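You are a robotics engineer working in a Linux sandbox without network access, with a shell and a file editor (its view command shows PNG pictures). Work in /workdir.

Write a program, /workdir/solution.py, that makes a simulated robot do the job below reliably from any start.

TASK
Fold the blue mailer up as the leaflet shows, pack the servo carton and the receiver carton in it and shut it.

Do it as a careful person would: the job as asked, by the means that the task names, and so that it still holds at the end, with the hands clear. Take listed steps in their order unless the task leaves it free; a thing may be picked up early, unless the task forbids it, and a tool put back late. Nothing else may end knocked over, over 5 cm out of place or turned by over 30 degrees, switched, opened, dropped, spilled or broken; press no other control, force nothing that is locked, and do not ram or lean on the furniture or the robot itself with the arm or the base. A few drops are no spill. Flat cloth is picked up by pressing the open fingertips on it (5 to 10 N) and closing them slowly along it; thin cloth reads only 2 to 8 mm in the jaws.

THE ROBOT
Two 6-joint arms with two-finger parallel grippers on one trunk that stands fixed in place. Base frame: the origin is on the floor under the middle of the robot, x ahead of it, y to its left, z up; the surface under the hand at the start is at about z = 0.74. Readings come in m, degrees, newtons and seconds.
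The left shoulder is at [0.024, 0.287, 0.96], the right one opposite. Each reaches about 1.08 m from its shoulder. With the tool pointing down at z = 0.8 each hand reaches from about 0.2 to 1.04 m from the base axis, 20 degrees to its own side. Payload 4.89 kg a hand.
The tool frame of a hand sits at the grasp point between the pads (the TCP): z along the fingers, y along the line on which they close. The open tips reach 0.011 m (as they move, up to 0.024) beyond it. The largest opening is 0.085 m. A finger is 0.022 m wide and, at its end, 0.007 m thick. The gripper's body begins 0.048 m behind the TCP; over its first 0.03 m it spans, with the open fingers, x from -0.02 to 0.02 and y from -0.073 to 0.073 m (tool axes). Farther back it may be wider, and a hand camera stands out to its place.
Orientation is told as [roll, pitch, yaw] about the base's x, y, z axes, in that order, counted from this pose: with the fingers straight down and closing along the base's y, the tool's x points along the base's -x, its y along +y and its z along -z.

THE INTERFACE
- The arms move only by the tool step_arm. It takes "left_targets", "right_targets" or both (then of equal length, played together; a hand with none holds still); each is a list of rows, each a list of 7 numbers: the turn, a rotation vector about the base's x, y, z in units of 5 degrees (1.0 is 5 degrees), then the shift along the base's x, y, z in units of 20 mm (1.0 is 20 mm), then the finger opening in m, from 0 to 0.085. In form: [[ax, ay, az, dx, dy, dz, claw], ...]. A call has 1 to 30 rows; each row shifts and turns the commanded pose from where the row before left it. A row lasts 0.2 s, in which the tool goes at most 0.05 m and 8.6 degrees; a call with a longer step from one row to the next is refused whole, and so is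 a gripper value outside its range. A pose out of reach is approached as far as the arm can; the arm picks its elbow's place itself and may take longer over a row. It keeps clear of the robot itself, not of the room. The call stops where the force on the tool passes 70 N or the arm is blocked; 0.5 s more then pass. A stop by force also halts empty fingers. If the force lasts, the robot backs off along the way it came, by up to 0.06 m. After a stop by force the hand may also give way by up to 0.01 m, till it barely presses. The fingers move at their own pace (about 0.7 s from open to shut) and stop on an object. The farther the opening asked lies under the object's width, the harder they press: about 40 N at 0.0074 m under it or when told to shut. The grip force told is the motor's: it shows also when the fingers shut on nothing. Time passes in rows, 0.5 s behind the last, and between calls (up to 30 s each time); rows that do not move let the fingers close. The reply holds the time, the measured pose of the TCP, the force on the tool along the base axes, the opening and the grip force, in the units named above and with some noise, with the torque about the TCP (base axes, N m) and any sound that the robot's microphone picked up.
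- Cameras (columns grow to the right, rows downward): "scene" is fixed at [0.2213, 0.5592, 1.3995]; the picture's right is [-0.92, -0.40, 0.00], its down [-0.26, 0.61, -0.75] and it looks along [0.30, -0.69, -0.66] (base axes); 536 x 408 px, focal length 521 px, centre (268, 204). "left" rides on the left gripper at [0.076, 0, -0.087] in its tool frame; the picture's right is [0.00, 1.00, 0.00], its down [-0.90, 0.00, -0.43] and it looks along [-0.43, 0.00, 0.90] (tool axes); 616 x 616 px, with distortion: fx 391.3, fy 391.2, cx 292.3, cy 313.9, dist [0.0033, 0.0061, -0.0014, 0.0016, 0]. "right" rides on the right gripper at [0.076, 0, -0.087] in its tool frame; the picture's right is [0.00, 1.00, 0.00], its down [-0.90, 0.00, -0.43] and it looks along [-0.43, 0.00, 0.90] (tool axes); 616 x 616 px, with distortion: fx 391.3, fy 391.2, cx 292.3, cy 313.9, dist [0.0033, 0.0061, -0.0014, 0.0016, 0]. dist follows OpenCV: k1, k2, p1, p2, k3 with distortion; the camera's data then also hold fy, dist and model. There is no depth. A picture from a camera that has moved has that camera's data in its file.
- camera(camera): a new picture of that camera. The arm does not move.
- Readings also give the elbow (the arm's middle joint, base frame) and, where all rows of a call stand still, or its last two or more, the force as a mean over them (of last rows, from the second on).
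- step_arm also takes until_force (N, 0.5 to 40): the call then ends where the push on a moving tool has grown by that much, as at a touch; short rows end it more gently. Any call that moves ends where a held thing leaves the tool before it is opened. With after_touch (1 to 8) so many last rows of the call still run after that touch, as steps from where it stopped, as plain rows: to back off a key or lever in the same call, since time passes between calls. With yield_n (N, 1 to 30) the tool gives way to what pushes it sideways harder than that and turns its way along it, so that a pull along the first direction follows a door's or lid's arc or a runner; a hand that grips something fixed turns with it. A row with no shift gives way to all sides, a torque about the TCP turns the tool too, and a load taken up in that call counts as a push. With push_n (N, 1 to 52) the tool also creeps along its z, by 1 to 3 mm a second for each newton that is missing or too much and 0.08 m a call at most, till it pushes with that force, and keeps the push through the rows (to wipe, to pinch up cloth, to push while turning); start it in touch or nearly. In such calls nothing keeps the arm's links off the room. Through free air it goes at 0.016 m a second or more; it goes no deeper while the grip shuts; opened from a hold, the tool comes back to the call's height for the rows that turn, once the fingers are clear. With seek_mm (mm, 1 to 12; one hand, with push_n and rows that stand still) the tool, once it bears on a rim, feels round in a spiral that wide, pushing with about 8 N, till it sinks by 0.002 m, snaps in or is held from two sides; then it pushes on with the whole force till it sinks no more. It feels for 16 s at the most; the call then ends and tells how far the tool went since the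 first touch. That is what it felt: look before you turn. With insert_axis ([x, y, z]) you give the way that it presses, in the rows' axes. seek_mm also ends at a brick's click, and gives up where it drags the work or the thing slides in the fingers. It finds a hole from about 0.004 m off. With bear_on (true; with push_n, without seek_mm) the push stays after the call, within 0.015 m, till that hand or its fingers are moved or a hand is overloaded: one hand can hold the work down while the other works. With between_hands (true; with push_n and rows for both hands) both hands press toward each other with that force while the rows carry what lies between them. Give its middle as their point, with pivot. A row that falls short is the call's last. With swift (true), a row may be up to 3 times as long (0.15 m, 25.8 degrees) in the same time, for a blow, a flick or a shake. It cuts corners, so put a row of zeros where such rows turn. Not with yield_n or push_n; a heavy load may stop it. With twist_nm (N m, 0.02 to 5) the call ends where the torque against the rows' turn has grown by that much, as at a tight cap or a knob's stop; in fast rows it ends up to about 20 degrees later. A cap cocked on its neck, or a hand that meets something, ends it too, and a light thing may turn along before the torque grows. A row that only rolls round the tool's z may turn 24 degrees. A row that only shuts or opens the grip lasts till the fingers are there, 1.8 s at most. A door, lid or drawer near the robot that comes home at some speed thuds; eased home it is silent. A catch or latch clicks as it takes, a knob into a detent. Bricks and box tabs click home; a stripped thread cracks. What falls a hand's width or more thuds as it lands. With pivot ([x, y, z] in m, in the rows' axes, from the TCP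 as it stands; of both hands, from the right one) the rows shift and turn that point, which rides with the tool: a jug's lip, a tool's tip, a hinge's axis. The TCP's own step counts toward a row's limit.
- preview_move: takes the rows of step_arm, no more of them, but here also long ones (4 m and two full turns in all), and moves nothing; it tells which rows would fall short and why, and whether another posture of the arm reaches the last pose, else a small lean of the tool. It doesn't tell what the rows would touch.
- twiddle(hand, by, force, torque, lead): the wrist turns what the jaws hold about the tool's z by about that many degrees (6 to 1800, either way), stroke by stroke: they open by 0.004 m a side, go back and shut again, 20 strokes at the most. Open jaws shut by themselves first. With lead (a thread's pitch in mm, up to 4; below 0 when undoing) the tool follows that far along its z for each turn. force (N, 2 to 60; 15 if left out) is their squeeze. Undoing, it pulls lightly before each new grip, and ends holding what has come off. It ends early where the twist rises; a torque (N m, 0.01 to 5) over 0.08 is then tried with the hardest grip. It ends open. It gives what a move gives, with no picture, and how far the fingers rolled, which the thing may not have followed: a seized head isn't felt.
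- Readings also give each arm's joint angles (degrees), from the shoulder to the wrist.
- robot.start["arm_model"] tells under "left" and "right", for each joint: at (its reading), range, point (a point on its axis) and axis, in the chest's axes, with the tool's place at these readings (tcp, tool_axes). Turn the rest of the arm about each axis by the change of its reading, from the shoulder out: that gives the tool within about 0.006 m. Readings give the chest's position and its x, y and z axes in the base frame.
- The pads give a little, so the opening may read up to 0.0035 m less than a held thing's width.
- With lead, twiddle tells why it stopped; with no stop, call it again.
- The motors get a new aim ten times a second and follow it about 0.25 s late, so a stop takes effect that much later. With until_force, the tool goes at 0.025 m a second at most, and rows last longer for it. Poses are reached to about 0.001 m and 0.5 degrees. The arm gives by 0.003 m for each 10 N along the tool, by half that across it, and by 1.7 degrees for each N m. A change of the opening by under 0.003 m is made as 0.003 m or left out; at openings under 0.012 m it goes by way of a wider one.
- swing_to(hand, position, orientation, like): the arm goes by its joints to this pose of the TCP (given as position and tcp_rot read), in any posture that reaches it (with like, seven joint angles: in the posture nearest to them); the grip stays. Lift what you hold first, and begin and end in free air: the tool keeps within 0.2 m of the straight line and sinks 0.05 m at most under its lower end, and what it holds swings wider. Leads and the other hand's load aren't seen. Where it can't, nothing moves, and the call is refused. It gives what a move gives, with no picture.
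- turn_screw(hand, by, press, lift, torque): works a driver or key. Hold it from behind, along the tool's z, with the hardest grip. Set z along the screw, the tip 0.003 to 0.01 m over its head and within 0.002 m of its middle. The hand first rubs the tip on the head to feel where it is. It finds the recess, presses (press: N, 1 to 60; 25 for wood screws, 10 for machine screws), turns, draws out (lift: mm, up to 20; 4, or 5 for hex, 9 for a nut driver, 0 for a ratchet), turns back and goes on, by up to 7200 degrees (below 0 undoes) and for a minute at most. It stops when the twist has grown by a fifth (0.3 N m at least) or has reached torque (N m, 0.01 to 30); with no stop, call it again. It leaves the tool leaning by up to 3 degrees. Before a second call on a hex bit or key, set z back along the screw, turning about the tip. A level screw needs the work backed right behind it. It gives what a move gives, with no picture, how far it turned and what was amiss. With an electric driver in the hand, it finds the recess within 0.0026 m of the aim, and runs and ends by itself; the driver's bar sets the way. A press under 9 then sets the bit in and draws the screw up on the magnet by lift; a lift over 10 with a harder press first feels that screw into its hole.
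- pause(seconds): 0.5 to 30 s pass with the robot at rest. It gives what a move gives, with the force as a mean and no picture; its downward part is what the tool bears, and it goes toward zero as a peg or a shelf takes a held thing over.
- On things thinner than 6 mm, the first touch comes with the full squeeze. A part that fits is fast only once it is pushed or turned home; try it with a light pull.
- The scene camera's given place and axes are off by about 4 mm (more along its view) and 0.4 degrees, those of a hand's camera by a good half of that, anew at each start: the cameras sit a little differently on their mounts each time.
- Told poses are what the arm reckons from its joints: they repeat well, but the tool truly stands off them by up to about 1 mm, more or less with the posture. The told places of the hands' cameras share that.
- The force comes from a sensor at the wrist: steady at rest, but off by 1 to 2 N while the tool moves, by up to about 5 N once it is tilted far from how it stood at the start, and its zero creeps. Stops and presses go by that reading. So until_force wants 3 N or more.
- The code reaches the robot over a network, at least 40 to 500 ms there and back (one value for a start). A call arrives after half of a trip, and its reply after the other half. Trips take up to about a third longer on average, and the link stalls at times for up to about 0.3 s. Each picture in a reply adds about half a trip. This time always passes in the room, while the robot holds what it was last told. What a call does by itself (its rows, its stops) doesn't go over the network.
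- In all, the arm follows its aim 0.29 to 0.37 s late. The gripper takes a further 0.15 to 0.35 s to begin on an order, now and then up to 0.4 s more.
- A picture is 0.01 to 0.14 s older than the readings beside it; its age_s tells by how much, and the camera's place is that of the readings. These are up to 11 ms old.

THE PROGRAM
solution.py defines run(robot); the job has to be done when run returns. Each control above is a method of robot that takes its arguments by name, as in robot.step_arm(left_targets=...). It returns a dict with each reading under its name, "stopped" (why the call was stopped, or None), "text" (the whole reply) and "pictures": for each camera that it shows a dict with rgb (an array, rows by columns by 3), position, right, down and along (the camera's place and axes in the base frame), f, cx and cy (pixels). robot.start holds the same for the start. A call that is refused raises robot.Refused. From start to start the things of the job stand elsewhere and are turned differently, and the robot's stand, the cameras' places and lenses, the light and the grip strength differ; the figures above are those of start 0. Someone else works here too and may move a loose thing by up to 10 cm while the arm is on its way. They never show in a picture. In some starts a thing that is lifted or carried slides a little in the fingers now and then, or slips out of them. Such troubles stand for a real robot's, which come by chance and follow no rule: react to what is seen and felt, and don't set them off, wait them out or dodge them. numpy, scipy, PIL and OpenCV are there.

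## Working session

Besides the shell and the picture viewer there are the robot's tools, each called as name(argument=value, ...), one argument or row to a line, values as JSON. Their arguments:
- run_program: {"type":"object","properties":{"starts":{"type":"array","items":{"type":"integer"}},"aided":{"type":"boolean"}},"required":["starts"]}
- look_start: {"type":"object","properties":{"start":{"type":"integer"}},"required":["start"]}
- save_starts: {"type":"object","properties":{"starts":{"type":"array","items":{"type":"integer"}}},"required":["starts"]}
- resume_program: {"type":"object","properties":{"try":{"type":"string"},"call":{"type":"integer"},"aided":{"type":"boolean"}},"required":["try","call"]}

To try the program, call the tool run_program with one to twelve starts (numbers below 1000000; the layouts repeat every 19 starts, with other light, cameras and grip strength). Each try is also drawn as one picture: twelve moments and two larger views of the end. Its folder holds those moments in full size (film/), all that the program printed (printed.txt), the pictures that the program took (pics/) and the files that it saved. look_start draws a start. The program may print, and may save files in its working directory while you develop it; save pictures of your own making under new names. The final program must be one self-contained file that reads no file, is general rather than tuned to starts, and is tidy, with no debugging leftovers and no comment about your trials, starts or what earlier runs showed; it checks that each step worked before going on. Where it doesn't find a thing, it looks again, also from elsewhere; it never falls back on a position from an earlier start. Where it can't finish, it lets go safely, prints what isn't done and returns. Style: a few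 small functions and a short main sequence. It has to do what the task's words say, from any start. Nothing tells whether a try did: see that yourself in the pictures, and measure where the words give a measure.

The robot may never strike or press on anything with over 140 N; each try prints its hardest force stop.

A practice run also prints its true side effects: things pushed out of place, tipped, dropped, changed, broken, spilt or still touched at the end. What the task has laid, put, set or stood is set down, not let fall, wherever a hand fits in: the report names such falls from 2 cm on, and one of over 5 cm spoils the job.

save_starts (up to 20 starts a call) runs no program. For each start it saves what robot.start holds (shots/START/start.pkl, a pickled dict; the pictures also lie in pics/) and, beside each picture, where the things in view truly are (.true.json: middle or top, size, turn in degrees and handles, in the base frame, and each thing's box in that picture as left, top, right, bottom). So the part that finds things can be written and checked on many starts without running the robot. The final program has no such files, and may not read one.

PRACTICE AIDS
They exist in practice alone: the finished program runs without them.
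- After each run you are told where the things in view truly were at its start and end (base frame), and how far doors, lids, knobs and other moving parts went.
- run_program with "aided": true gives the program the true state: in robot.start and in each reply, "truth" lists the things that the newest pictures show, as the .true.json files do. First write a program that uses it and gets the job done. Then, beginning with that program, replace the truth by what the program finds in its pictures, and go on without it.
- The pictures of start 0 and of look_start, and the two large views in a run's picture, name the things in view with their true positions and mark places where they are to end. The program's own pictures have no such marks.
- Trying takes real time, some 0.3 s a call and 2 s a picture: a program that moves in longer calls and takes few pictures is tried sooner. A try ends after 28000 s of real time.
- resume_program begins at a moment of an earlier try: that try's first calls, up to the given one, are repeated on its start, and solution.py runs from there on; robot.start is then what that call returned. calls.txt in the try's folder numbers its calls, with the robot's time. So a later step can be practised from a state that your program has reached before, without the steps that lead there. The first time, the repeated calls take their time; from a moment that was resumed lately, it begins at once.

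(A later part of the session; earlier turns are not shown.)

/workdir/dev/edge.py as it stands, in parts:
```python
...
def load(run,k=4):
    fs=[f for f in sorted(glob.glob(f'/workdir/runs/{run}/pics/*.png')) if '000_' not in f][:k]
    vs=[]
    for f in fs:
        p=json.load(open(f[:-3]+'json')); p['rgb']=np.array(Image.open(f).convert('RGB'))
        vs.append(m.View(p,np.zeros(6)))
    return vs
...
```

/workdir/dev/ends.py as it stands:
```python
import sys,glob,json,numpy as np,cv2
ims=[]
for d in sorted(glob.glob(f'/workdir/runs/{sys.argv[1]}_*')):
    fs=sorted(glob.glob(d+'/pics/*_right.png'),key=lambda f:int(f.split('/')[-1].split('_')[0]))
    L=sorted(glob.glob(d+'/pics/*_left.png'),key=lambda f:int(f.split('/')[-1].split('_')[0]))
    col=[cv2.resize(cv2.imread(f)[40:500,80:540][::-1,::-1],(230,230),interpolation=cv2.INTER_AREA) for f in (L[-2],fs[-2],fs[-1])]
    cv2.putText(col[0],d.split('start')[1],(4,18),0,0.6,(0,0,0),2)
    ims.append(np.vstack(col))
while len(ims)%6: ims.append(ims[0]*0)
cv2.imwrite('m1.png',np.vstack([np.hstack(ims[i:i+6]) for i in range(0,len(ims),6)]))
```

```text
truly, parts that move: blue mailer left back ear turns from 90 (shut) to 0 (open) degrees: 0 at the start, -59.6 to 151.1 on the way, 89.5 at the end; blue mailer left lid wing turns from 90 (shut) to 0 (open) degrees: 0 at the start, 0 to 162.2 on the way, 94.6 at the end; blue mailer left inner wall turns from 90 (shut) to 0 (open) degrees: 0 at the start, 0 to 108.5 on the way, 88.5 at the end; blue mailer left wall top turns from 90 (shut) to 0 (open) degrees: 0 at the start, 0 to 94.7 on the way, 90.9 at the end; blue mailer left outer wall turns from 90 (shut) to 0 (open) degrees: -0 at the start, -0.2 to 90.5 on the way, 89.6 at the end; blue mailer back wall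 turns from 90 (shut) to 0 (open) degrees: -0 at the start, -0 to 157 on the way, 91.2 at the end; blue mailer lid turns from 90 (shut) to 0 (open) degrees: -0 at the start, -5.2 to 91.2 on the way, 91.2 at the end; blue mailer left front ear turns from 90 (shut) to 0 (open) degrees: -0 at the start, -48.5 to 152.5 on the way, 89.5 at the end
A step failed at 713 s: the receiver carton is not in the fingers.
The mailer is folded, packed and shut.

start 76004: the program ran to its end; ended at 924 s after 401 calls; force stops 1, the hardest at 70 N; side effects: none; picture: runs/064_start76004/film.png
truly, at the start (base frame, m): blue mailer middle [0.4, -0.068, 0.741], turned -67.0 degrees; servo carton middle [0.429, 0.238, 0.749], turned 56.0 degrees; blue mailer inside top [0.404, -0.067, 0.743], turned -67.0 degrees; receiver carton middle [0.375, -0.463, 0.748], turned -168.0 degrees; blue mailer left lid wing middle [0.519, 0.101, 0.741], turned to 0.0 degrees (shut 90.0, open 0.0); blue mailer tuck flap middle [0.638, 0.031, 0.741], turned to -0.0 degrees (shut 90.0, open 0.0); blue mailer lid middle [0.561, -0.001, 0.741], turned to -0.0 degrees (shut 90.0, open 0.0); blue mailer left back ear middle [0.434, 0.076, 0.741], turned to 0.0 degrees (shut 90.0, open 0.0); blue mailer back wall middle [0.482, -0.034, 0.741], turned to -0.0 degrees (shut 90.0, open 0.0); leaflet middle [0.855, -0.048, 0.873], turned -87.0 degrees; blue mailer right lid wing middle [0.604, -0.102, 0.741], turned to 0.0 degrees (shut 90.0, open 0.0); blue mailer right inner wall middle [0.477, -0.252, 0.741], turned to 0.0 degrees (shut 90.0, open 0.0); blue mailer right wall top middle [0.464, -0.22, 0.741], turned to 0.0 degrees (shut 90.0, open 0.0); blue mailer left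 outer wall middle [0.35, 0.052, 0.741], turned to -0.0 degrees (shut 90.0, open 0.0); blue mailer left wall top middle [0.337, 0.084, 0.741], turned to 0.0 degrees (shut 90.0, open 0.0); blue mailer right back ear middle [0.526, -0.145, 0.741], turned to 0.0 degrees (shut 90.0, open 0.0)
truly, at the end (base frame, m): blue mailer middle [0.475, 0.009, 0.741], turned -85.0 degrees; blue mailer right wall top middle [0.483, -0.086, 0.804], turned to 91.9 degrees (shut 90.0, open 0.0); blue mailer left wall top middle [0.468, 0.104, 0.805], turned to 90.3 degrees (shut 90.0, open 0.0); blue mailer right outer wall middle [0.483, -0.089, 0.773], turned to 89.6 degrees (shut 90.0, open 0.0); blue mailer left outer wall middle [0.468, 0.108, 0.773], turned to 89.6 degrees (shut 90.0, open 0.0); blue mailer right lid wing middle [0.483, -0.076, 0.779], turned to 92.4 degrees (shut 90.0, open 0.0); blue mailer right inner wall middle [0.483, -0.082, 0.773], turned to 87.5 degrees (shut 90.0, open 0.0); blue mailer left lid wing middle [0.47, 0.095, 0.779], turned to 91.8 degrees (shut 90.0, open 0.0); blue mailer lid middle [0.476, 0.009, 0.802], turned to 91.2 degrees (shut 90.0, open 0.0); blue mailer front wall middle [0.419, 0.005, 0.773], turned to 89.2 degrees (shut 90.0, open 0.0); blue mailer tuck flap middle [0.422, 0.005, 0.772], turned to 88.4 degrees (shut 90.0, open 0.0); blue mailer back wall middle [0.531, 0.014, 0.773], turned to 91.2 degrees (shut 90.0, open 0.0)
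truly, parts that move: blue mailer left lid wing turns from 90 (shut) to 0 (open) degrees: 0 at the start, 0 to 157.9 on the way, 91.8 at the end; blue mailer tuck flap turns from 90 (shut) to 0 (open) degrees: -0 at the start, -0.4 to 109.1 on the way, 88.4 at the end; blue mailer lid turns from 90 (shut) to 0 (open) degrees: -0 at the start, -5.1 to 91.2 on the way, 91.2 at the end; blue mailer left back ear turns from 90 (shut) to 0 (open) degrees: 0 at the start, -65.4 to 153.2 on the way, 89.5 at the end; blue mailer back wall turns from 90 (shut) to 0 (open) degrees: -0 at the start, -0 to 158.7 on the way, 91.2 at the end; blue mailer right lid wing turns from 90 (shut) to 0 (open) degrees: 0 at the start, 0 to 158.2 on the way, 92.4 at the end; blue mailer right inner wall turns from 90 (shut) to 0 (open) degrees: 0 at the start, -0.1 to 107.5 on the way, 87.5 at the end; blue mailer right wall top turns from 90 (shut) to 0 (open) degrees: 0 at the start, -0.1 to 99.6 on the way, 91.9 at the end
The mailer is folded, packed and shut.

start 76006: the program ran to its end; ended at 959 s after 413 calls; force stops 0; side effects: none; picture: runs/064_start76006/film.png
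truly, at the start (base frame, m): blue mailer middle [0.429, 0.05, 0.741], turned -94.0 degrees; servo carton middle [0.518, 0.378, 0.749], turned -176.0 degrees; blue mailer inside top [0.433, 0.05, 0.743], turned -94.0 degrees; receiver carton middle [0.582, -0.183, 0.748], turned 18.0 degrees; blue mailer right lid wing middle [0.596, -0.072, 0.741], turned to 0.0 degrees (shut 90.0, open 0.0); blue mailer right back ear middle [0.507, -0.076, 0.741], turned to 0.0 degrees (shut 90.0, open 0.0); blue mailer right inner wall middle [0.415, -0.149, 0.741], turned to 0.0 degrees (shut 90.0, open 0.0); blue mailer right wall top middle [0.418, -0.114, 0.741], turned to 0.0 degrees (shut 90.0, open 0.0); blue mailer right outer wall middle [0.42, -0.08, 0.741], turned to -0.0 degrees (shut 90.0, open 0.0); blue mailer lid middle [0.603, 0.038, 0.741], turned to -0.0 degrees (shut 90.0, open 0.0); blue mailer back wall middle [0.517, 0.044, 0.741], turned to -0.0 degrees (shut 90.0, open 0.0); blue mailer tuck flap middle [0.686, 0.032, 0.741], turned to -0.0 degrees (shut 90.0, open 0.0); blue mailer right front ear middle [0.334, -0.064, 0.741], turned to -0.0 degrees (shut 90.0, open 0.0); tape dispenser middle [0.88, 0.53, 0.776], turned -78.0 degrees; leaflet middle [0.82, 0.103, 0.873], turned -82.0 degrees; blue mailer left lid wing middle [0.611, 0.148, 0.741], turned to 0.0 degrees (shut 90.0, open 0.0)
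truly, at the end (base frame, m): blue mailer middle [0.435, 0.001, 0.741], turned -88.0 degrees; blue mailer left wall top middle [0.432, 0.096, 0.805], turned to 90.4 degrees (shut 90.0, open 0.0); blue mailer right wall top middle [0.438, -0.094, 0.804], turned to 91.7 degrees (shut 90.0, open 0.0); blue mailer left outer wall middle [0.432, 0.099, 0.773], turned to 89.6 degrees (shut 90.0, open 0.0); blue mailer right outer wall middle [0.438, -0.098, 0.773], turned to 89.6 degrees (shut 90.0, open 0.0); blue mailer left lid wing middle [0.434, 0.086, 0.779], turned to 94.4 degrees (shut 90.0, open 0.0); blue mailer right inner wall middle [0.438, -0.091, 0.773], turned to 87.7 degrees (shut 90.0, open 0.0); blue mailer right lid wing middle [0.439, -0.084, 0.779], turned to 94.7 degrees (shut 90.0, open 0.0); blue mailer lid middle [0.435, 0.001, 0.802], turned to 91.2 degrees (shut 90.0, open 0.0); blue mailer front wall middle [0.378, -0.001, 0.773], turned to 89.2 degrees (shut 90.0, open 0.0); blue mailer tuck flap middle [0.381, -0.001, 0.772], turned to 88.4 degrees (shut 90.0, open 0.0); blue mailer back wall middle [0.491, 0.002, 0.773], turned to 91.2 degrees (shut 90.0, open 0.0)
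truly, parts that move: blue mailer right lid wing turns from 90 (shut) to 0 (open) degrees: 0 at the start, 0 to 161.7 on the way, 94.7 at the end; blue mailer right back ear turns from 90 (shut) to 0 (open) degrees: 0 at the start, -54.7 to 150.9 on the way, 89.5 at the end; blue mailer right inner wall turns from 90 (shut) to 0 (open) degrees: 0 at the start, 0 to 107.8 on the way, 87.7 at the end; blue mailer right wall top turns from 90 (shut) to 0 (open) degrees: 0 at the start, 0 to 99.6 on the way, 91.7 at the end; blue mailer right outer wall turns from 90 (shut) to 0 (open) degrees: -0 at the start, -0 to 90.4 on the way, 89.6 at the end; blue mailer lid turns from 90 (shut) to 0 (open) degrees: -0 at the start, -5.4 to 91.2 on the way, 91.2 at the end; blue mailer back wall turns from 90 (shut) to 0 (open) degrees: -0 at the start, -0 to 155.6 on the way, 91.2 at the end; blue mailer tuck flap turns from 90 (shut) to 0 (open) degrees: -0 at the start, -0 to 111.5 on the way, 88.4 at the end
The mailer is folded, packed and shut.

start 76007: the program ran to its end; ended at 931 s after 401 calls; force stops 0; side effects: none; picture: runs/064_start76007/film.png
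truly, at the start (base frame, m): blue mailer middle [0.592, 0.04, 0.741], turned -85.0 degrees; servo carton middle [0.6, 0.495, 0.749], turned -66.0 degrees; blue mailer inside top [0.596, 0.041, 0.743], turned -85.0 degrees; receiver carton middle [0.551, -0.264, 0.748], turned 126.0 degrees; blue mailer right inner wall middle [0.609, -0.158, 0.741], turned to 0.0 degrees (shut 90.0, open 0.0); blue mailer right front ear middle [0.516, -0.087, 0.741], turned to -0.0 degrees (shut 90.0, open 0.0); blue mailer right wall top middle [0.606, -0.124, 0.741], turned to 0.0 degrees (shut 90.0, open 0.0); blue mailer left inner wall middle [0.574, 0.239, 0.741], turned to 0.0 degrees (shut 90.0, open 0.0); blue mailer right outer wall middle [0.603, -0.089, 0.741], turned to -0.0 degrees (shut 90.0, open 0.0); blue mailer left wall top middle [0.577, 0.204, 0.741], turned to 0.0 degrees (shut 90.0, open 0.0); blue mailer left outer wall middle [0.58, 0.17, 0.741], turned to -0.0 degrees (shut 90.0, open 0.0); blue mailer left front ear middle [0.495, 0.152, 0.741], turned to -0.0 degrees (shut 90.0, open 0.0); blue mailer right back ear middle [0.688, -0.072, 0.741], turned to 0.0 degrees (shut 90.0, open 0.0); blue mailer left back ear middle [0.667, 0.167, 0.741], turned to 0.0 degrees (shut 90.0, open 0.0); blue mailer front wall middle [0.504, 0.032, 0.741], turned to 0.0 degrees (shut 90.0, open 0.0); blue mailer back wall middle [0.679, 0.048, 0.741], turned to -0.0 degrees (shut 90.0, open 0.0)
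truly, at the end (base frame, m): blue mailer left wall top middle [0.567, 0.096, 0.804], turned to 90.5 degrees (shut 90.0, open 0.0); blue mailer right wall top middle [0.568, -0.095, 0.804], turned to 92.2 degrees (shut 90.0, open 0.0); blue mailer left outer wall middle [0.567, 0.099, 0.773], turned to 89.6 degrees (shut 90.0, open 0.0); blue mailer right outer wall middle [0.568, -0.098, 0.773], turned to 89.6 degrees (shut 90.0, open 0.0); blue mailer left inner wall middle [0.567, 0.092, 0.773], turned to 88.8 degrees (shut 90.0, open 0.0); blue mailer left lid wing middle [0.568, 0.086, 0.779], turned to 94.7 degrees (shut 90.0, open 0.0); blue mailer right inner wall middle [0.568, -0.091, 0.773], turned to 87.1 degrees (shut 90.0, open 0.0); blue mailer right lid wing middle [0.569, -0.085, 0.779], turned to 94.5 degrees (shut 90.0, open 0.0); blue mailer lid middle [0.568, 0.001, 0.802], turned to 91.2 degrees (shut 90.0, open 0.0); blue mailer front wall middle [0.51, 0.0, 0.773], turned to 89.2 degrees (shut 90.0, open 0.0); blue mailer tuck flap middle [0.513, 0.0, 0.772], turned to 88.4 degrees (shut 90.0, open 0.0); blue mailer back wall middle [0.623, 0.001, 0.773], turned to 91.2 degrees (shut 90.0, open 0.0)
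truly, parts that move: blue mailer right inner wall turns from 90 (shut) to 0 (open) degrees: 0 at the start, 0 to 110.1 on the way, 87.1 at the end; blue mailer right front ear turns from 90 (shut) to 0 (open) degrees: -0 at the start, -52.5 to 149.7 on the way, 89.5 at the end; blue mailer right wall top turns from 90 (shut) to 0 (open) degrees: 0 at the start, 0 to 99.6 on the way, 92.2 at the end; blue mailer left inner wall turns from 90 (shut) to 0 (open) degrees: 0 at the start, 0 to 109.4 on the way, 88.8 at the end; blue mailer right outer wall turns from 90 (shut) to 0 (open) degrees: -0 at the start, -0 to 90.4 on the way, 89.6 at the end; blue mailer left wall top turns from 90 (shut) to 0 (open) degrees: 0 at the start, 0 to 94 on the way, 90.5 at the end; blue mailer left outer wall turns from 90 (shut) to 0 (open) degrees: -0 at the start, -0.2 to 90.4 on the way, 89.6 at the end; blue mailer left front ear turns from 90 (shut) to 0 (open) degrees: -0 at the start, -52.5 to 149.8 on the way, 89.5 at the end
The mailer is folded, packed and shut.

start 76013: the program ran to its end; ended at 1074 s after 444 calls; force stops 0; side effects: none; picture: runs/064_start76013/film.png
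truly, at the start (base frame, m): blue mailer middle [0.513, -0.116, 0.741], turned 122.0 degrees; servo carton middle [0.643, 0.345, 0.749], turned 121.0 degrees; blue mailer inside top [0.509, -0.118, 0.743], turned 122.0 degrees; receiver carton middle [0.641, -0.372, 0.748], turned 153.0 degrees; blue mailer left inner wall middle [0.617, -0.286, 0.741], turned to 0.0 degrees (shut 90.0, open 0.0); blue mailer left wall top middle [0.599, -0.256, 0.741], turned to 0.0 degrees (shut 90.0, open 0.0); blue mailer left outer wall middle [0.581, -0.227, 0.741], turned to -0.0 degrees (shut 90.0, open 0.0); blue mailer left back ear middle [0.502, -0.264, 0.741], turned to 0.0 degrees (shut 90.0, open 0.0); blue mailer left front ear middle [0.65, -0.173, 0.741], turned to -0.0 degrees (shut 90.0, open 0.0); blue mailer left lid wing middle [0.422, -0.302, 0.741], turned to 0.0 degrees (shut 90.0, open 0.0); blue mailer right front ear middle [0.524, 0.032, 0.741], turned to -0.0 degrees (shut 90.0, open 0.0); blue mailer back wall middle [0.438, -0.162, 0.741], turned to -0.0 degrees (shut 90.0, open 0.0); blue mailer right inner wall middle [0.408, 0.054, 0.741], turned to 0.0 degrees (shut 90.0, open 0.0); blue mailer front wall middle [0.588, -0.07, 0.741], turned to 0.0 degrees (shut 90.0, open 0.0); blue mailer right wall top middle [0.426, 0.024, 0.741], turned to 0.0 degrees (shut 90.0, open 0.0); blue mailer right outer wall middle [0.445, -0.005, 0.741], turned to -0.0 degrees (shut 90.0, open 0.0)
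truly, at the end (base frame, m): blue mailer middle [0.46, 0.002, 0.741], turned -88.0 degrees; blue mailer left wall top middle [0.456, 0.097, 0.804], turned to 90.6 degrees (shut 90.0, open 0.0); blue mailer right wall top middle [0.464, -0.093, 0.804], turned to 91.9 degrees (shut 90.0, open 0.0); blue mailer left outer wall middle [0.456, 0.1, 0.773], turned to 89.6 degrees (shut 90.0, open 0.0); blue mailer right outer wall middle [0.464, -0.097, 0.773], turned to 89.6 degrees (shut 90.0, open 0.0); blue mailer left inner wall middle [0.457, 0.093, 0.773], turned to 88.7 degrees (shut 90.0, open 0.0); blue mailer left lid wing middle [0.458, 0.087, 0.779], turned to 95.0 degrees (shut 90.0, open 0.0); blue mailer right inner wall middle [0.464, -0.089, 0.773], turned to 87.4 degrees (shut 90.0, open 0.0); blue mailer right lid wing middle [0.465, -0.083, 0.779], turned to 94.2 degrees (shut 90.0, open 0.0); blue mailer lid middle [0.461, 0.002, 0.802], turned to 91.2 degrees (shut 90.0, open 0.0); blue mailer front wall middle [0.403, 0.0, 0.773], turned to 89.2 degrees (shut 90.0, open 0.0); blue mailer tuck flap middle [0.406, 0.0, 0.772], turned to 88.4 degrees (shut 90.0, open 0.0); blue mailer back wall middle [0.516, 0.004, 0.773], turned to 91.2 degrees (shut 90.0, open 0.0)
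truly, parts that move: blue mailer left inner wall turns from 90 (shut) to 0 (open) degrees: 0 at the start, 0 to 109.2 on the way, 88.7 at the end; blue mailer left wall top turns from 90 (shut) to 0 (open) degrees: 0 at the start, 0 to 94.1 on the way, 90.6 at the end; blue mailer left outer wall turns from 90 (shut) to 0 (open) degrees: -0 at the start, -0.2 to 90.4 on the way, 89.6 at the end; blue mailer left back ear turns from 90 (shut) to 0 (open) degrees: 0 at the start, -52 to 152 on the way, 89.5 at the end; blue mailer left front ear turns from 90 (shut) to 0 (open) degrees: -0 at the start, -43.6 to 151.3 on the way, 89.5 at the end; blue mailer left lid wing turns from 90 (shut) to 0 (open) degrees: 0 at the start, 0 to 162.3 on the way, 95 at the end; blue mailer right front ear turns from 90 (shut) to 0 (open) degrees: -0 at the start, -43.6 to 148.6 on the way, 89.5 at the end; blue mailer back wall turns from 90 (shut) to 0 (open) degrees: -0 at the start, -0 to 154.7 on the way, 91.2 at the end
A step failed at 120 s: the result does not look as it should.
The mailer is folded, packed and shut.

start 76014: the program ran to its end; ended at 938 s after 422 calls; force stops 0; side effects: none; picture: runs/064_start76014/film.png
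truly, at the start (base frame, m): blue mailer middle [0.574, -0.104, 0.741], turned -73.0 degrees; servo carton middle [0.574, 0.344, 0.749], turned 89.0 degrees; blue mailer inside top [0.578, -0.103, 0.743], turned -73.0 degrees; receiver carton middle [0.77, -0.361, 0.748], turned -108.0 degrees; blue mailer right front ear middle [0.526, -0.244, 0.741], turned to -0.0 degrees (shut 90.0, open 0.0); blue mailer right wall top middle [0.621, -0.262, 0.741], turned to 0.0 degrees (shut 90.0, open 0.0); blue mailer right outer wall middle [0.611, -0.229, 0.741], turned to -0.0 degrees (shut 90.0, open 0.0); blue mailer right inner wall middle [0.631, -0.295, 0.741], turned to 0.0 degrees (shut 90.0, open 0.0); blue mailer left lid wing middle [0.711, 0.051, 0.741], turned to 0.0 degrees (shut 90.0, open 0.0); blue mailer left back ear middle [0.623, 0.036, 0.741], turned to 0.0 degrees (shut 90.0, open 0.0); blue mailer front wall middle [0.49, -0.129, 0.741], turned to 0.0 degrees (shut 90.0, open 0.0); blue mailer right back ear middle [0.692, -0.194, 0.741], turned to 0.0 degrees (shut 90.0, open 0.0); blue mailer left inner wall middle [0.518, 0.087, 0.741], turned to 0.0 degrees (shut 90.0, open 0.0); blue mailer left wall top middle [0.527, 0.054, 0.741], turned to 0.0 degrees (shut 90.0, open 0.0); blue mailer left outer wall middle [0.537, 0.021, 0.741], turned to -0.0 degrees (shut 90.0, open 0.0); blue mailer back wall middle [0.659, -0.079, 0.741], turned to -0.0 degrees (shut 90.0, open 0.0)
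truly, at the end (base frame, m): blue mailer middle [0.564, 0.004, 0.741], turned -89.0 degrees; blue mailer right wall top middle [0.566, -0.091, 0.804], turned to 91.7 degrees (shut 90.0, open 0.0); blue mailer left wall top middle [0.561, 0.099, 0.804], turned to 90.4 degrees (shut 90.0, open 0.0); blue mailer right outer wall middle [0.566, -0.095, 0.773], turned to 89.6 degrees (shut 90.0, open 0.0); blue mailer left outer wall middle [0.561, 0.102, 0.773], turned to 89.6 degrees (shut 90.0, open 0.0); blue mailer right front ear middle [0.534, -0.092, 0.772], turned to 89.5 degrees (shut 90.0, open 0.0); blue mailer right inner wall middle [0.566, -0.088, 0.773], turned to 87.6 degrees (shut 90.0, open 0.0); blue mailer right lid wing middle [0.567, -0.082, 0.779], turned to 93.4 degrees (shut 90.0, open 0.0); blue mailer left inner wall middle [0.561, 0.095, 0.773], turned to 88.9 degrees (shut 90.0, open 0.0); blue mailer left lid wing middle [0.562, 0.089, 0.779], turned to 94.5 degrees (shut 90.0, open 0.0); blue mailer lid middle [0.564, 0.004, 0.802], turned to 91.2 degrees (shut 90.0, open 0.0); blue mailer front wall middle [0.507, 0.002, 0.773], turned to 89.2 degrees (shut 90.0, open 0.0); blue mailer tuck flap middle [0.51, 0.002, 0.772], turned to 88.4 degrees (shut 90.0, open 0.0); blue mailer back wall middle [0.619, 0.005, 0.773], turned to 91.2 degrees (shut 90.0, open 0.0)
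truly, parts that move: blue mailer right front ear turns from 90 (shut) to 0 (open) degrees: -0 at the start, -47.9 to 150.6 on the way, 89.5 at the end; blue mailer right wall top turns from 90 (shut) to 0 (open) degrees: 0 at the start, 0 to 99.5 on the way, 91.7 at the end; blue mailer right outer wall turns from 90 (shut) to 0 (open) degrees: -0 at the start, -0 to 90.4 on the way, 89.6 at the end; blue mailer right inner wall turns from 90 (shut) to 0 (open) degrees: 0 at the start, 0 to 109.1 on the way, 87.6 at the end; blue mailer left lid wing turns from 90 (shut) to 0 (open) degrees: 0 at the start, 0 to 162 on the way, 94.5 at the end; blue mailer left back ear turns from 90 (shut) to 0 (open) degrees: 0 at the start, -57.1 to 149.5 on the way, 89.5 at the end; blue mailer front wall turns from 90 (shut) to 0 (open) degrees: 0 at the start, 0 to 153.6 on the way, 89.2 at the end; blue mailer right back ear turns from 90 (shut) to 0 (open) degrees: 0 at the start, -57.1 to 148.6 on the way, 89.5 at the end
The mailer is folded, packed and shut.

start 76016: the program ran to its end; ended at 963 s after 419 calls; force stops 0; side effects: none; picture: runs/064_start76016/film.png
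truly, at the start (base frame, m): blue mailer middle [0.615, -0.09, 0.741], turned 32.0 degrees; servo carton middle [0.682, 0.241, 0.749], turned 25.0 degrees; blue mailer inside top [0.613, -0.087, 0.743], turned 32.0 degrees; receiver carton middle [0.557, -0.405, 0.748], turned 47.0 degrees; blue mailer lid middle [0.524, 0.058, 0.741], turned to -0.0 degrees (shut 90.0, open 0.0); blue mailer right lid wing middle [0.617, 0.117, 0.741], turned to 0.0 degrees (shut 90.0, open 0.0); blue mailer tuck flap middle [0.48, 0.129, 0.741], turned to -0.0 degrees (shut 90.0, open 0.0); blue mailer back wall middle [0.569, -0.015, 0.741], turned to -0.0 degrees (shut 90.0, open 0.0); blue mailer right back ear middle [0.672, 0.047, 0.741], turned to 0.0 degrees (shut 90.0, open 0.0); blue mailer left front ear middle [0.559, -0.227, 0.741], turned to -0.0 degrees (shut 90.0, open 0.0); blue mailer left lid wing middle [0.43, 0.001, 0.741], turned to 0.0 degrees (shut 90.0, open 0.0); blue mailer front wall middle [0.662, -0.165, 0.741], turned to 0.0 degrees (shut 90.0, open 0.0); blue mailer left back ear middle [0.468, -0.079, 0.741], turned to 0.0 degrees (shut 90.0, open 0.0); blue mailer right outer wall middle [0.726, -0.021, 0.741], turned to -0.0 degrees (shut 90.0, open 0.0); blue mailer right wall top middle [0.756, -0.003, 0.741], turned to 0.0 degrees (shut 90.0, open 0.0); blue mailer right inner wall middle [0.785, 0.015, 0.741], turned to 0.0 degrees (shut 90.0, open 0.0)
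truly, at the end (base frame, m): blue mailer left wall top middle [0.564, 0.097, 0.804], turned to 90.6 degrees (shut 90.0, open 0.0); blue mailer right wall top middle [0.57, -0.093, 0.804], turned to 91.8 degrees (shut 90.0, open 0.0); blue mailer left outer wall middle [0.564, 0.101, 0.773], turned to 89.6 degrees (shut 90.0, open 0.0); blue mailer right outer wall middle [0.57, -0.096, 0.773], turned to 89.6 degrees (shut 90.0, open 0.0); blue mailer left lid wing middle [0.565, 0.088, 0.779], turned to 93.0 degrees (shut 90.0, open 0.0); blue mailer right lid wing middle [0.57, -0.084, 0.779], turned to 92.5 degrees (shut 90.0, open 0.0); blue mailer right inner wall middle [0.57, -0.089, 0.773], turned to 87.6 degrees (shut 90.0, open 0.0); blue mailer lid middle [0.567, 0.002, 0.802], turned to 91.2 degrees (shut 90.0, open 0.0); blue mailer front wall middle [0.51, 0.0, 0.773], turned to 89.2 degrees (shut 90.0, open 0.0); blue mailer tuck flap middle [0.513, 0.0, 0.772], turned to 88.4 degrees (shut 90.0, open 0.0); blue mailer back wall middle [0.623, 0.004, 0.773], turned to 91.2 degrees (shut 90.0, open 0.0)
truly, parts that move: blue mailer lid turns from 90 (shut) to 0 (open) degrees: -0 at the start, -5 to 91.2 on the way, 91.2 at the end; blue mailer right lid wing turns from 90 (shut) to 0 (open) degrees: 0 at the start, 0 to 158.5 on the way, 92.5 at the end; blue mailer tuck flap turns from 90 (shut) to 0 (open) degrees: -0 at the start, -0 to 115.7 on the way, 88.4 at the end; blue mailer back wall turns from 90 (shut) to 0 (open) degrees: -0 at the start, -0 to 154.3 on the way, 91.2 at the end; blue mailer right back ear turns from 90 (shut) to 0 (open) degrees: 0 at the start, -50.3 to 149.1 on the way, 89.5 at the end; blue mailer left front ear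 turns from 90 (shut) to 0 (open) degrees: -0 at the start, -45.8 to 152.2 on the way, 89.5 at the end; blue mailer left lid wing turns from 90 (shut) to 0 (open) degrees: 0 at the start, 0 to 159.5 on the way, 93 at the end; blue mailer front wall turns from 90 (shut) to 0 (open) degrees: 0 at the start, 0 to 153 on the way, 89.2 at the end
The mailer is folded, packed and shut.

start 76018: the program ran to its end; ended at 988 s after 419 calls; force stops 0; side effects: none; picture: runs/064_start76018/film.png
truly, at the start (base frame, m): blue mailer middle [0.43, 0.074, 0.741], turned -62.0 degrees; servo carton middle [0.451, 0.346, 0.749], turned -46.0 degrees; blue mailer inside top [0.434, 0.076, 0.743], turned -62.0 degrees; receiver carton middle [0.467, -0.24, 0.748], turned -92.0 degrees; blue mailer right inner wall middle [0.523, -0.103, 0.741], turned to 0.0 degrees (shut 90.0, open 0.0); blue mailer right wall top middle [0.507, -0.072, 0.741], turned to 0.0 degrees (shut 90.0, open 0.0); blue mailer right back ear middle [0.563, 0.008, 0.741], turned to 0.0 degrees (shut 90.0, open 0.0); blue mailer right outer wall middle [0.491, -0.041, 0.741], turned to -0.0 degrees (shut 90.0, open 0.0); blue mailer right lid wing middle [0.636, 0.057, 0.741], turned to 0.0 degrees (shut 90.0, open 0.0); blue mailer left lid wing middle [0.534, 0.253, 0.741], turned to 0.0 degrees (shut 90.0, open 0.0); leaflet middle [0.868, 0.101, 0.873], turned -86.0 degrees; blue mailer right front ear middle [0.409, -0.073, 0.741], turned to -0.0 degrees (shut 90.0, open 0.0); blue mailer tuck flap middle [0.658, 0.193, 0.741], turned to -0.0 degrees (shut 90.0, open 0.0); blue mailer back wall middle [0.508, 0.115, 0.741], turned to -0.0 degrees (shut 90.0, open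 0.0); tape dispenser middle [0.93, 0.58, 0.776], turned -78.0 degrees; blue mailer lid middle [0.585, 0.155, 0.741], turned to -0.0 degrees (shut 90.0, open 0.0)
truly, at the end (base frame, m): blue mailer middle [0.493, 0.007, 0.741], turned -87.0 degrees; blue mailer left wall top middle [0.488, 0.102, 0.804], turned to 90.8 degrees (shut 90.0, open 0.0); blue mailer right wall top middle [0.498, -0.088, 0.804], turned to 92.4 degrees (shut 90.0, open 0.0); blue mailer left outer wall middle [0.488, 0.105, 0.773], turned to 89.6 degrees (shut 90.0, open 0.0); blue mailer right outer wall middle [0.498, -0.092, 0.773], turned to 89.6 degrees (shut 90.0, open 0.0); blue mailer left inner wall middle [0.488, 0.098, 0.773], turned to 88.5 degrees (shut 90.0, open 0.0); blue mailer left lid wing middle [0.489, 0.092, 0.779], turned to 94.3 degrees (shut 90.0, open 0.0); blue mailer right lid wing middle [0.498, -0.079, 0.779], turned to 92.7 degrees (shut 90.0, open 0.0); blue mailer right inner wall middle [0.497, -0.085, 0.773], turned to 87.0 degrees (shut 90.0, open 0.0); blue mailer lid middle [0.493, 0.007, 0.802], turned to 91.2 degrees (shut 90.0, open 0.0); blue mailer front wall middle [0.436, 0.004, 0.773], turned to 89.2 degrees (shut 90.0, open 0.0); blue mailer tuck flap middle [0.439, 0.004, 0.772], turned to 88.4 degrees (shut 90.0, open 0.0); blue mailer back wall middle [0.548, 0.01, 0.773], turned to 91.2 degrees (shut 90.0, open 0.0)
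truly, parts that move: blue mailer right inner wall turns from 90 (shut) to 0 (open) degrees: 0 at the start, 0 to 108.1 on the way, 87 at the end; blue mailer right wall top turns from 90 (shut) to 0 (open) degrees: 0 at the start, 0 to 99.4 on the way, 92.4 at the end; blue mailer right back ear turns from 90 (shut) to 0 (open) degrees: 0 at the start, -66.2 to 149.2 on the way, 89.5 at the end; blue mailer right outer wall turns from 90 (shut) to 0 (open) degrees: -0 at the start, -0 to 90.4 on the way, 89.6 at the end; blue mailer right lid wing turns from 90 (shut) to 0 (open) degrees: 0 at the start, 0 to 158.9 on the way, 92.7 at the end; blue mailer left lid wing turns from 90 (shut) to 0 (open) degrees: 0 at the start, 0 to 161.3 on the way, 94.3 at the end; blue mailer right front ear turns from 90 (shut) to 0 (open) degrees: -0 at the start, -50.2 to 154 on the way, 89.5 at the end; blue mailer tuck flap turns from 90 (shut) to 0 (open) degrees: -0 at the start, -0 to 113.1 on the way, 88.4 at the end
The mailer is folded, packed and shut.
```

```bash
cd /workdir/dev; python ends.py 064; cp m1.png m2.png; cat > retr.py <<'E'
import glob,cv2,numpy as np,json,sys
rows=[]
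for run,t0,t1 in (('064_start76000',760,800),('064_start76001',45,78),('064_start76003',690,725),('064_start76013',85,135)):
    d='/workdir/runs/'+run
    cams=[float(l.split()[1]) for l in open(d+'/calls.txt') if l.strip().endswith('camera')]
    fs=[f for f in sorted(glob.glob(d+'/pics/*.png')) if '/000_' not in f]
    sel=[(t,f) for t,f in zip(cams,fs) if t0<=t<=t1][:7]; ims=[]
    for t,f in sel:
        im=cv2.resize(cv2.imread(f),(200,200),interpolation=cv2.INTER_AREA); p=json.load(open(f[:-3]+'json'))['position']
        cv2.putText(im,f'{t:.0f}s {p[0]*1000:.0f},{p[1]*1000:.0f},{p[2]*1000:.0f}',(2,14),0,0.45,(0,0,0),1); ims.append(im)
    rows.append(np.hstack(ims+[np.zeros((200,200,3),np.uint8)]*(7-len(ims))))
cv2.imwrite('m1.png',np.vstack(rows))
E
python retr.py
```

```text
(no output)
```

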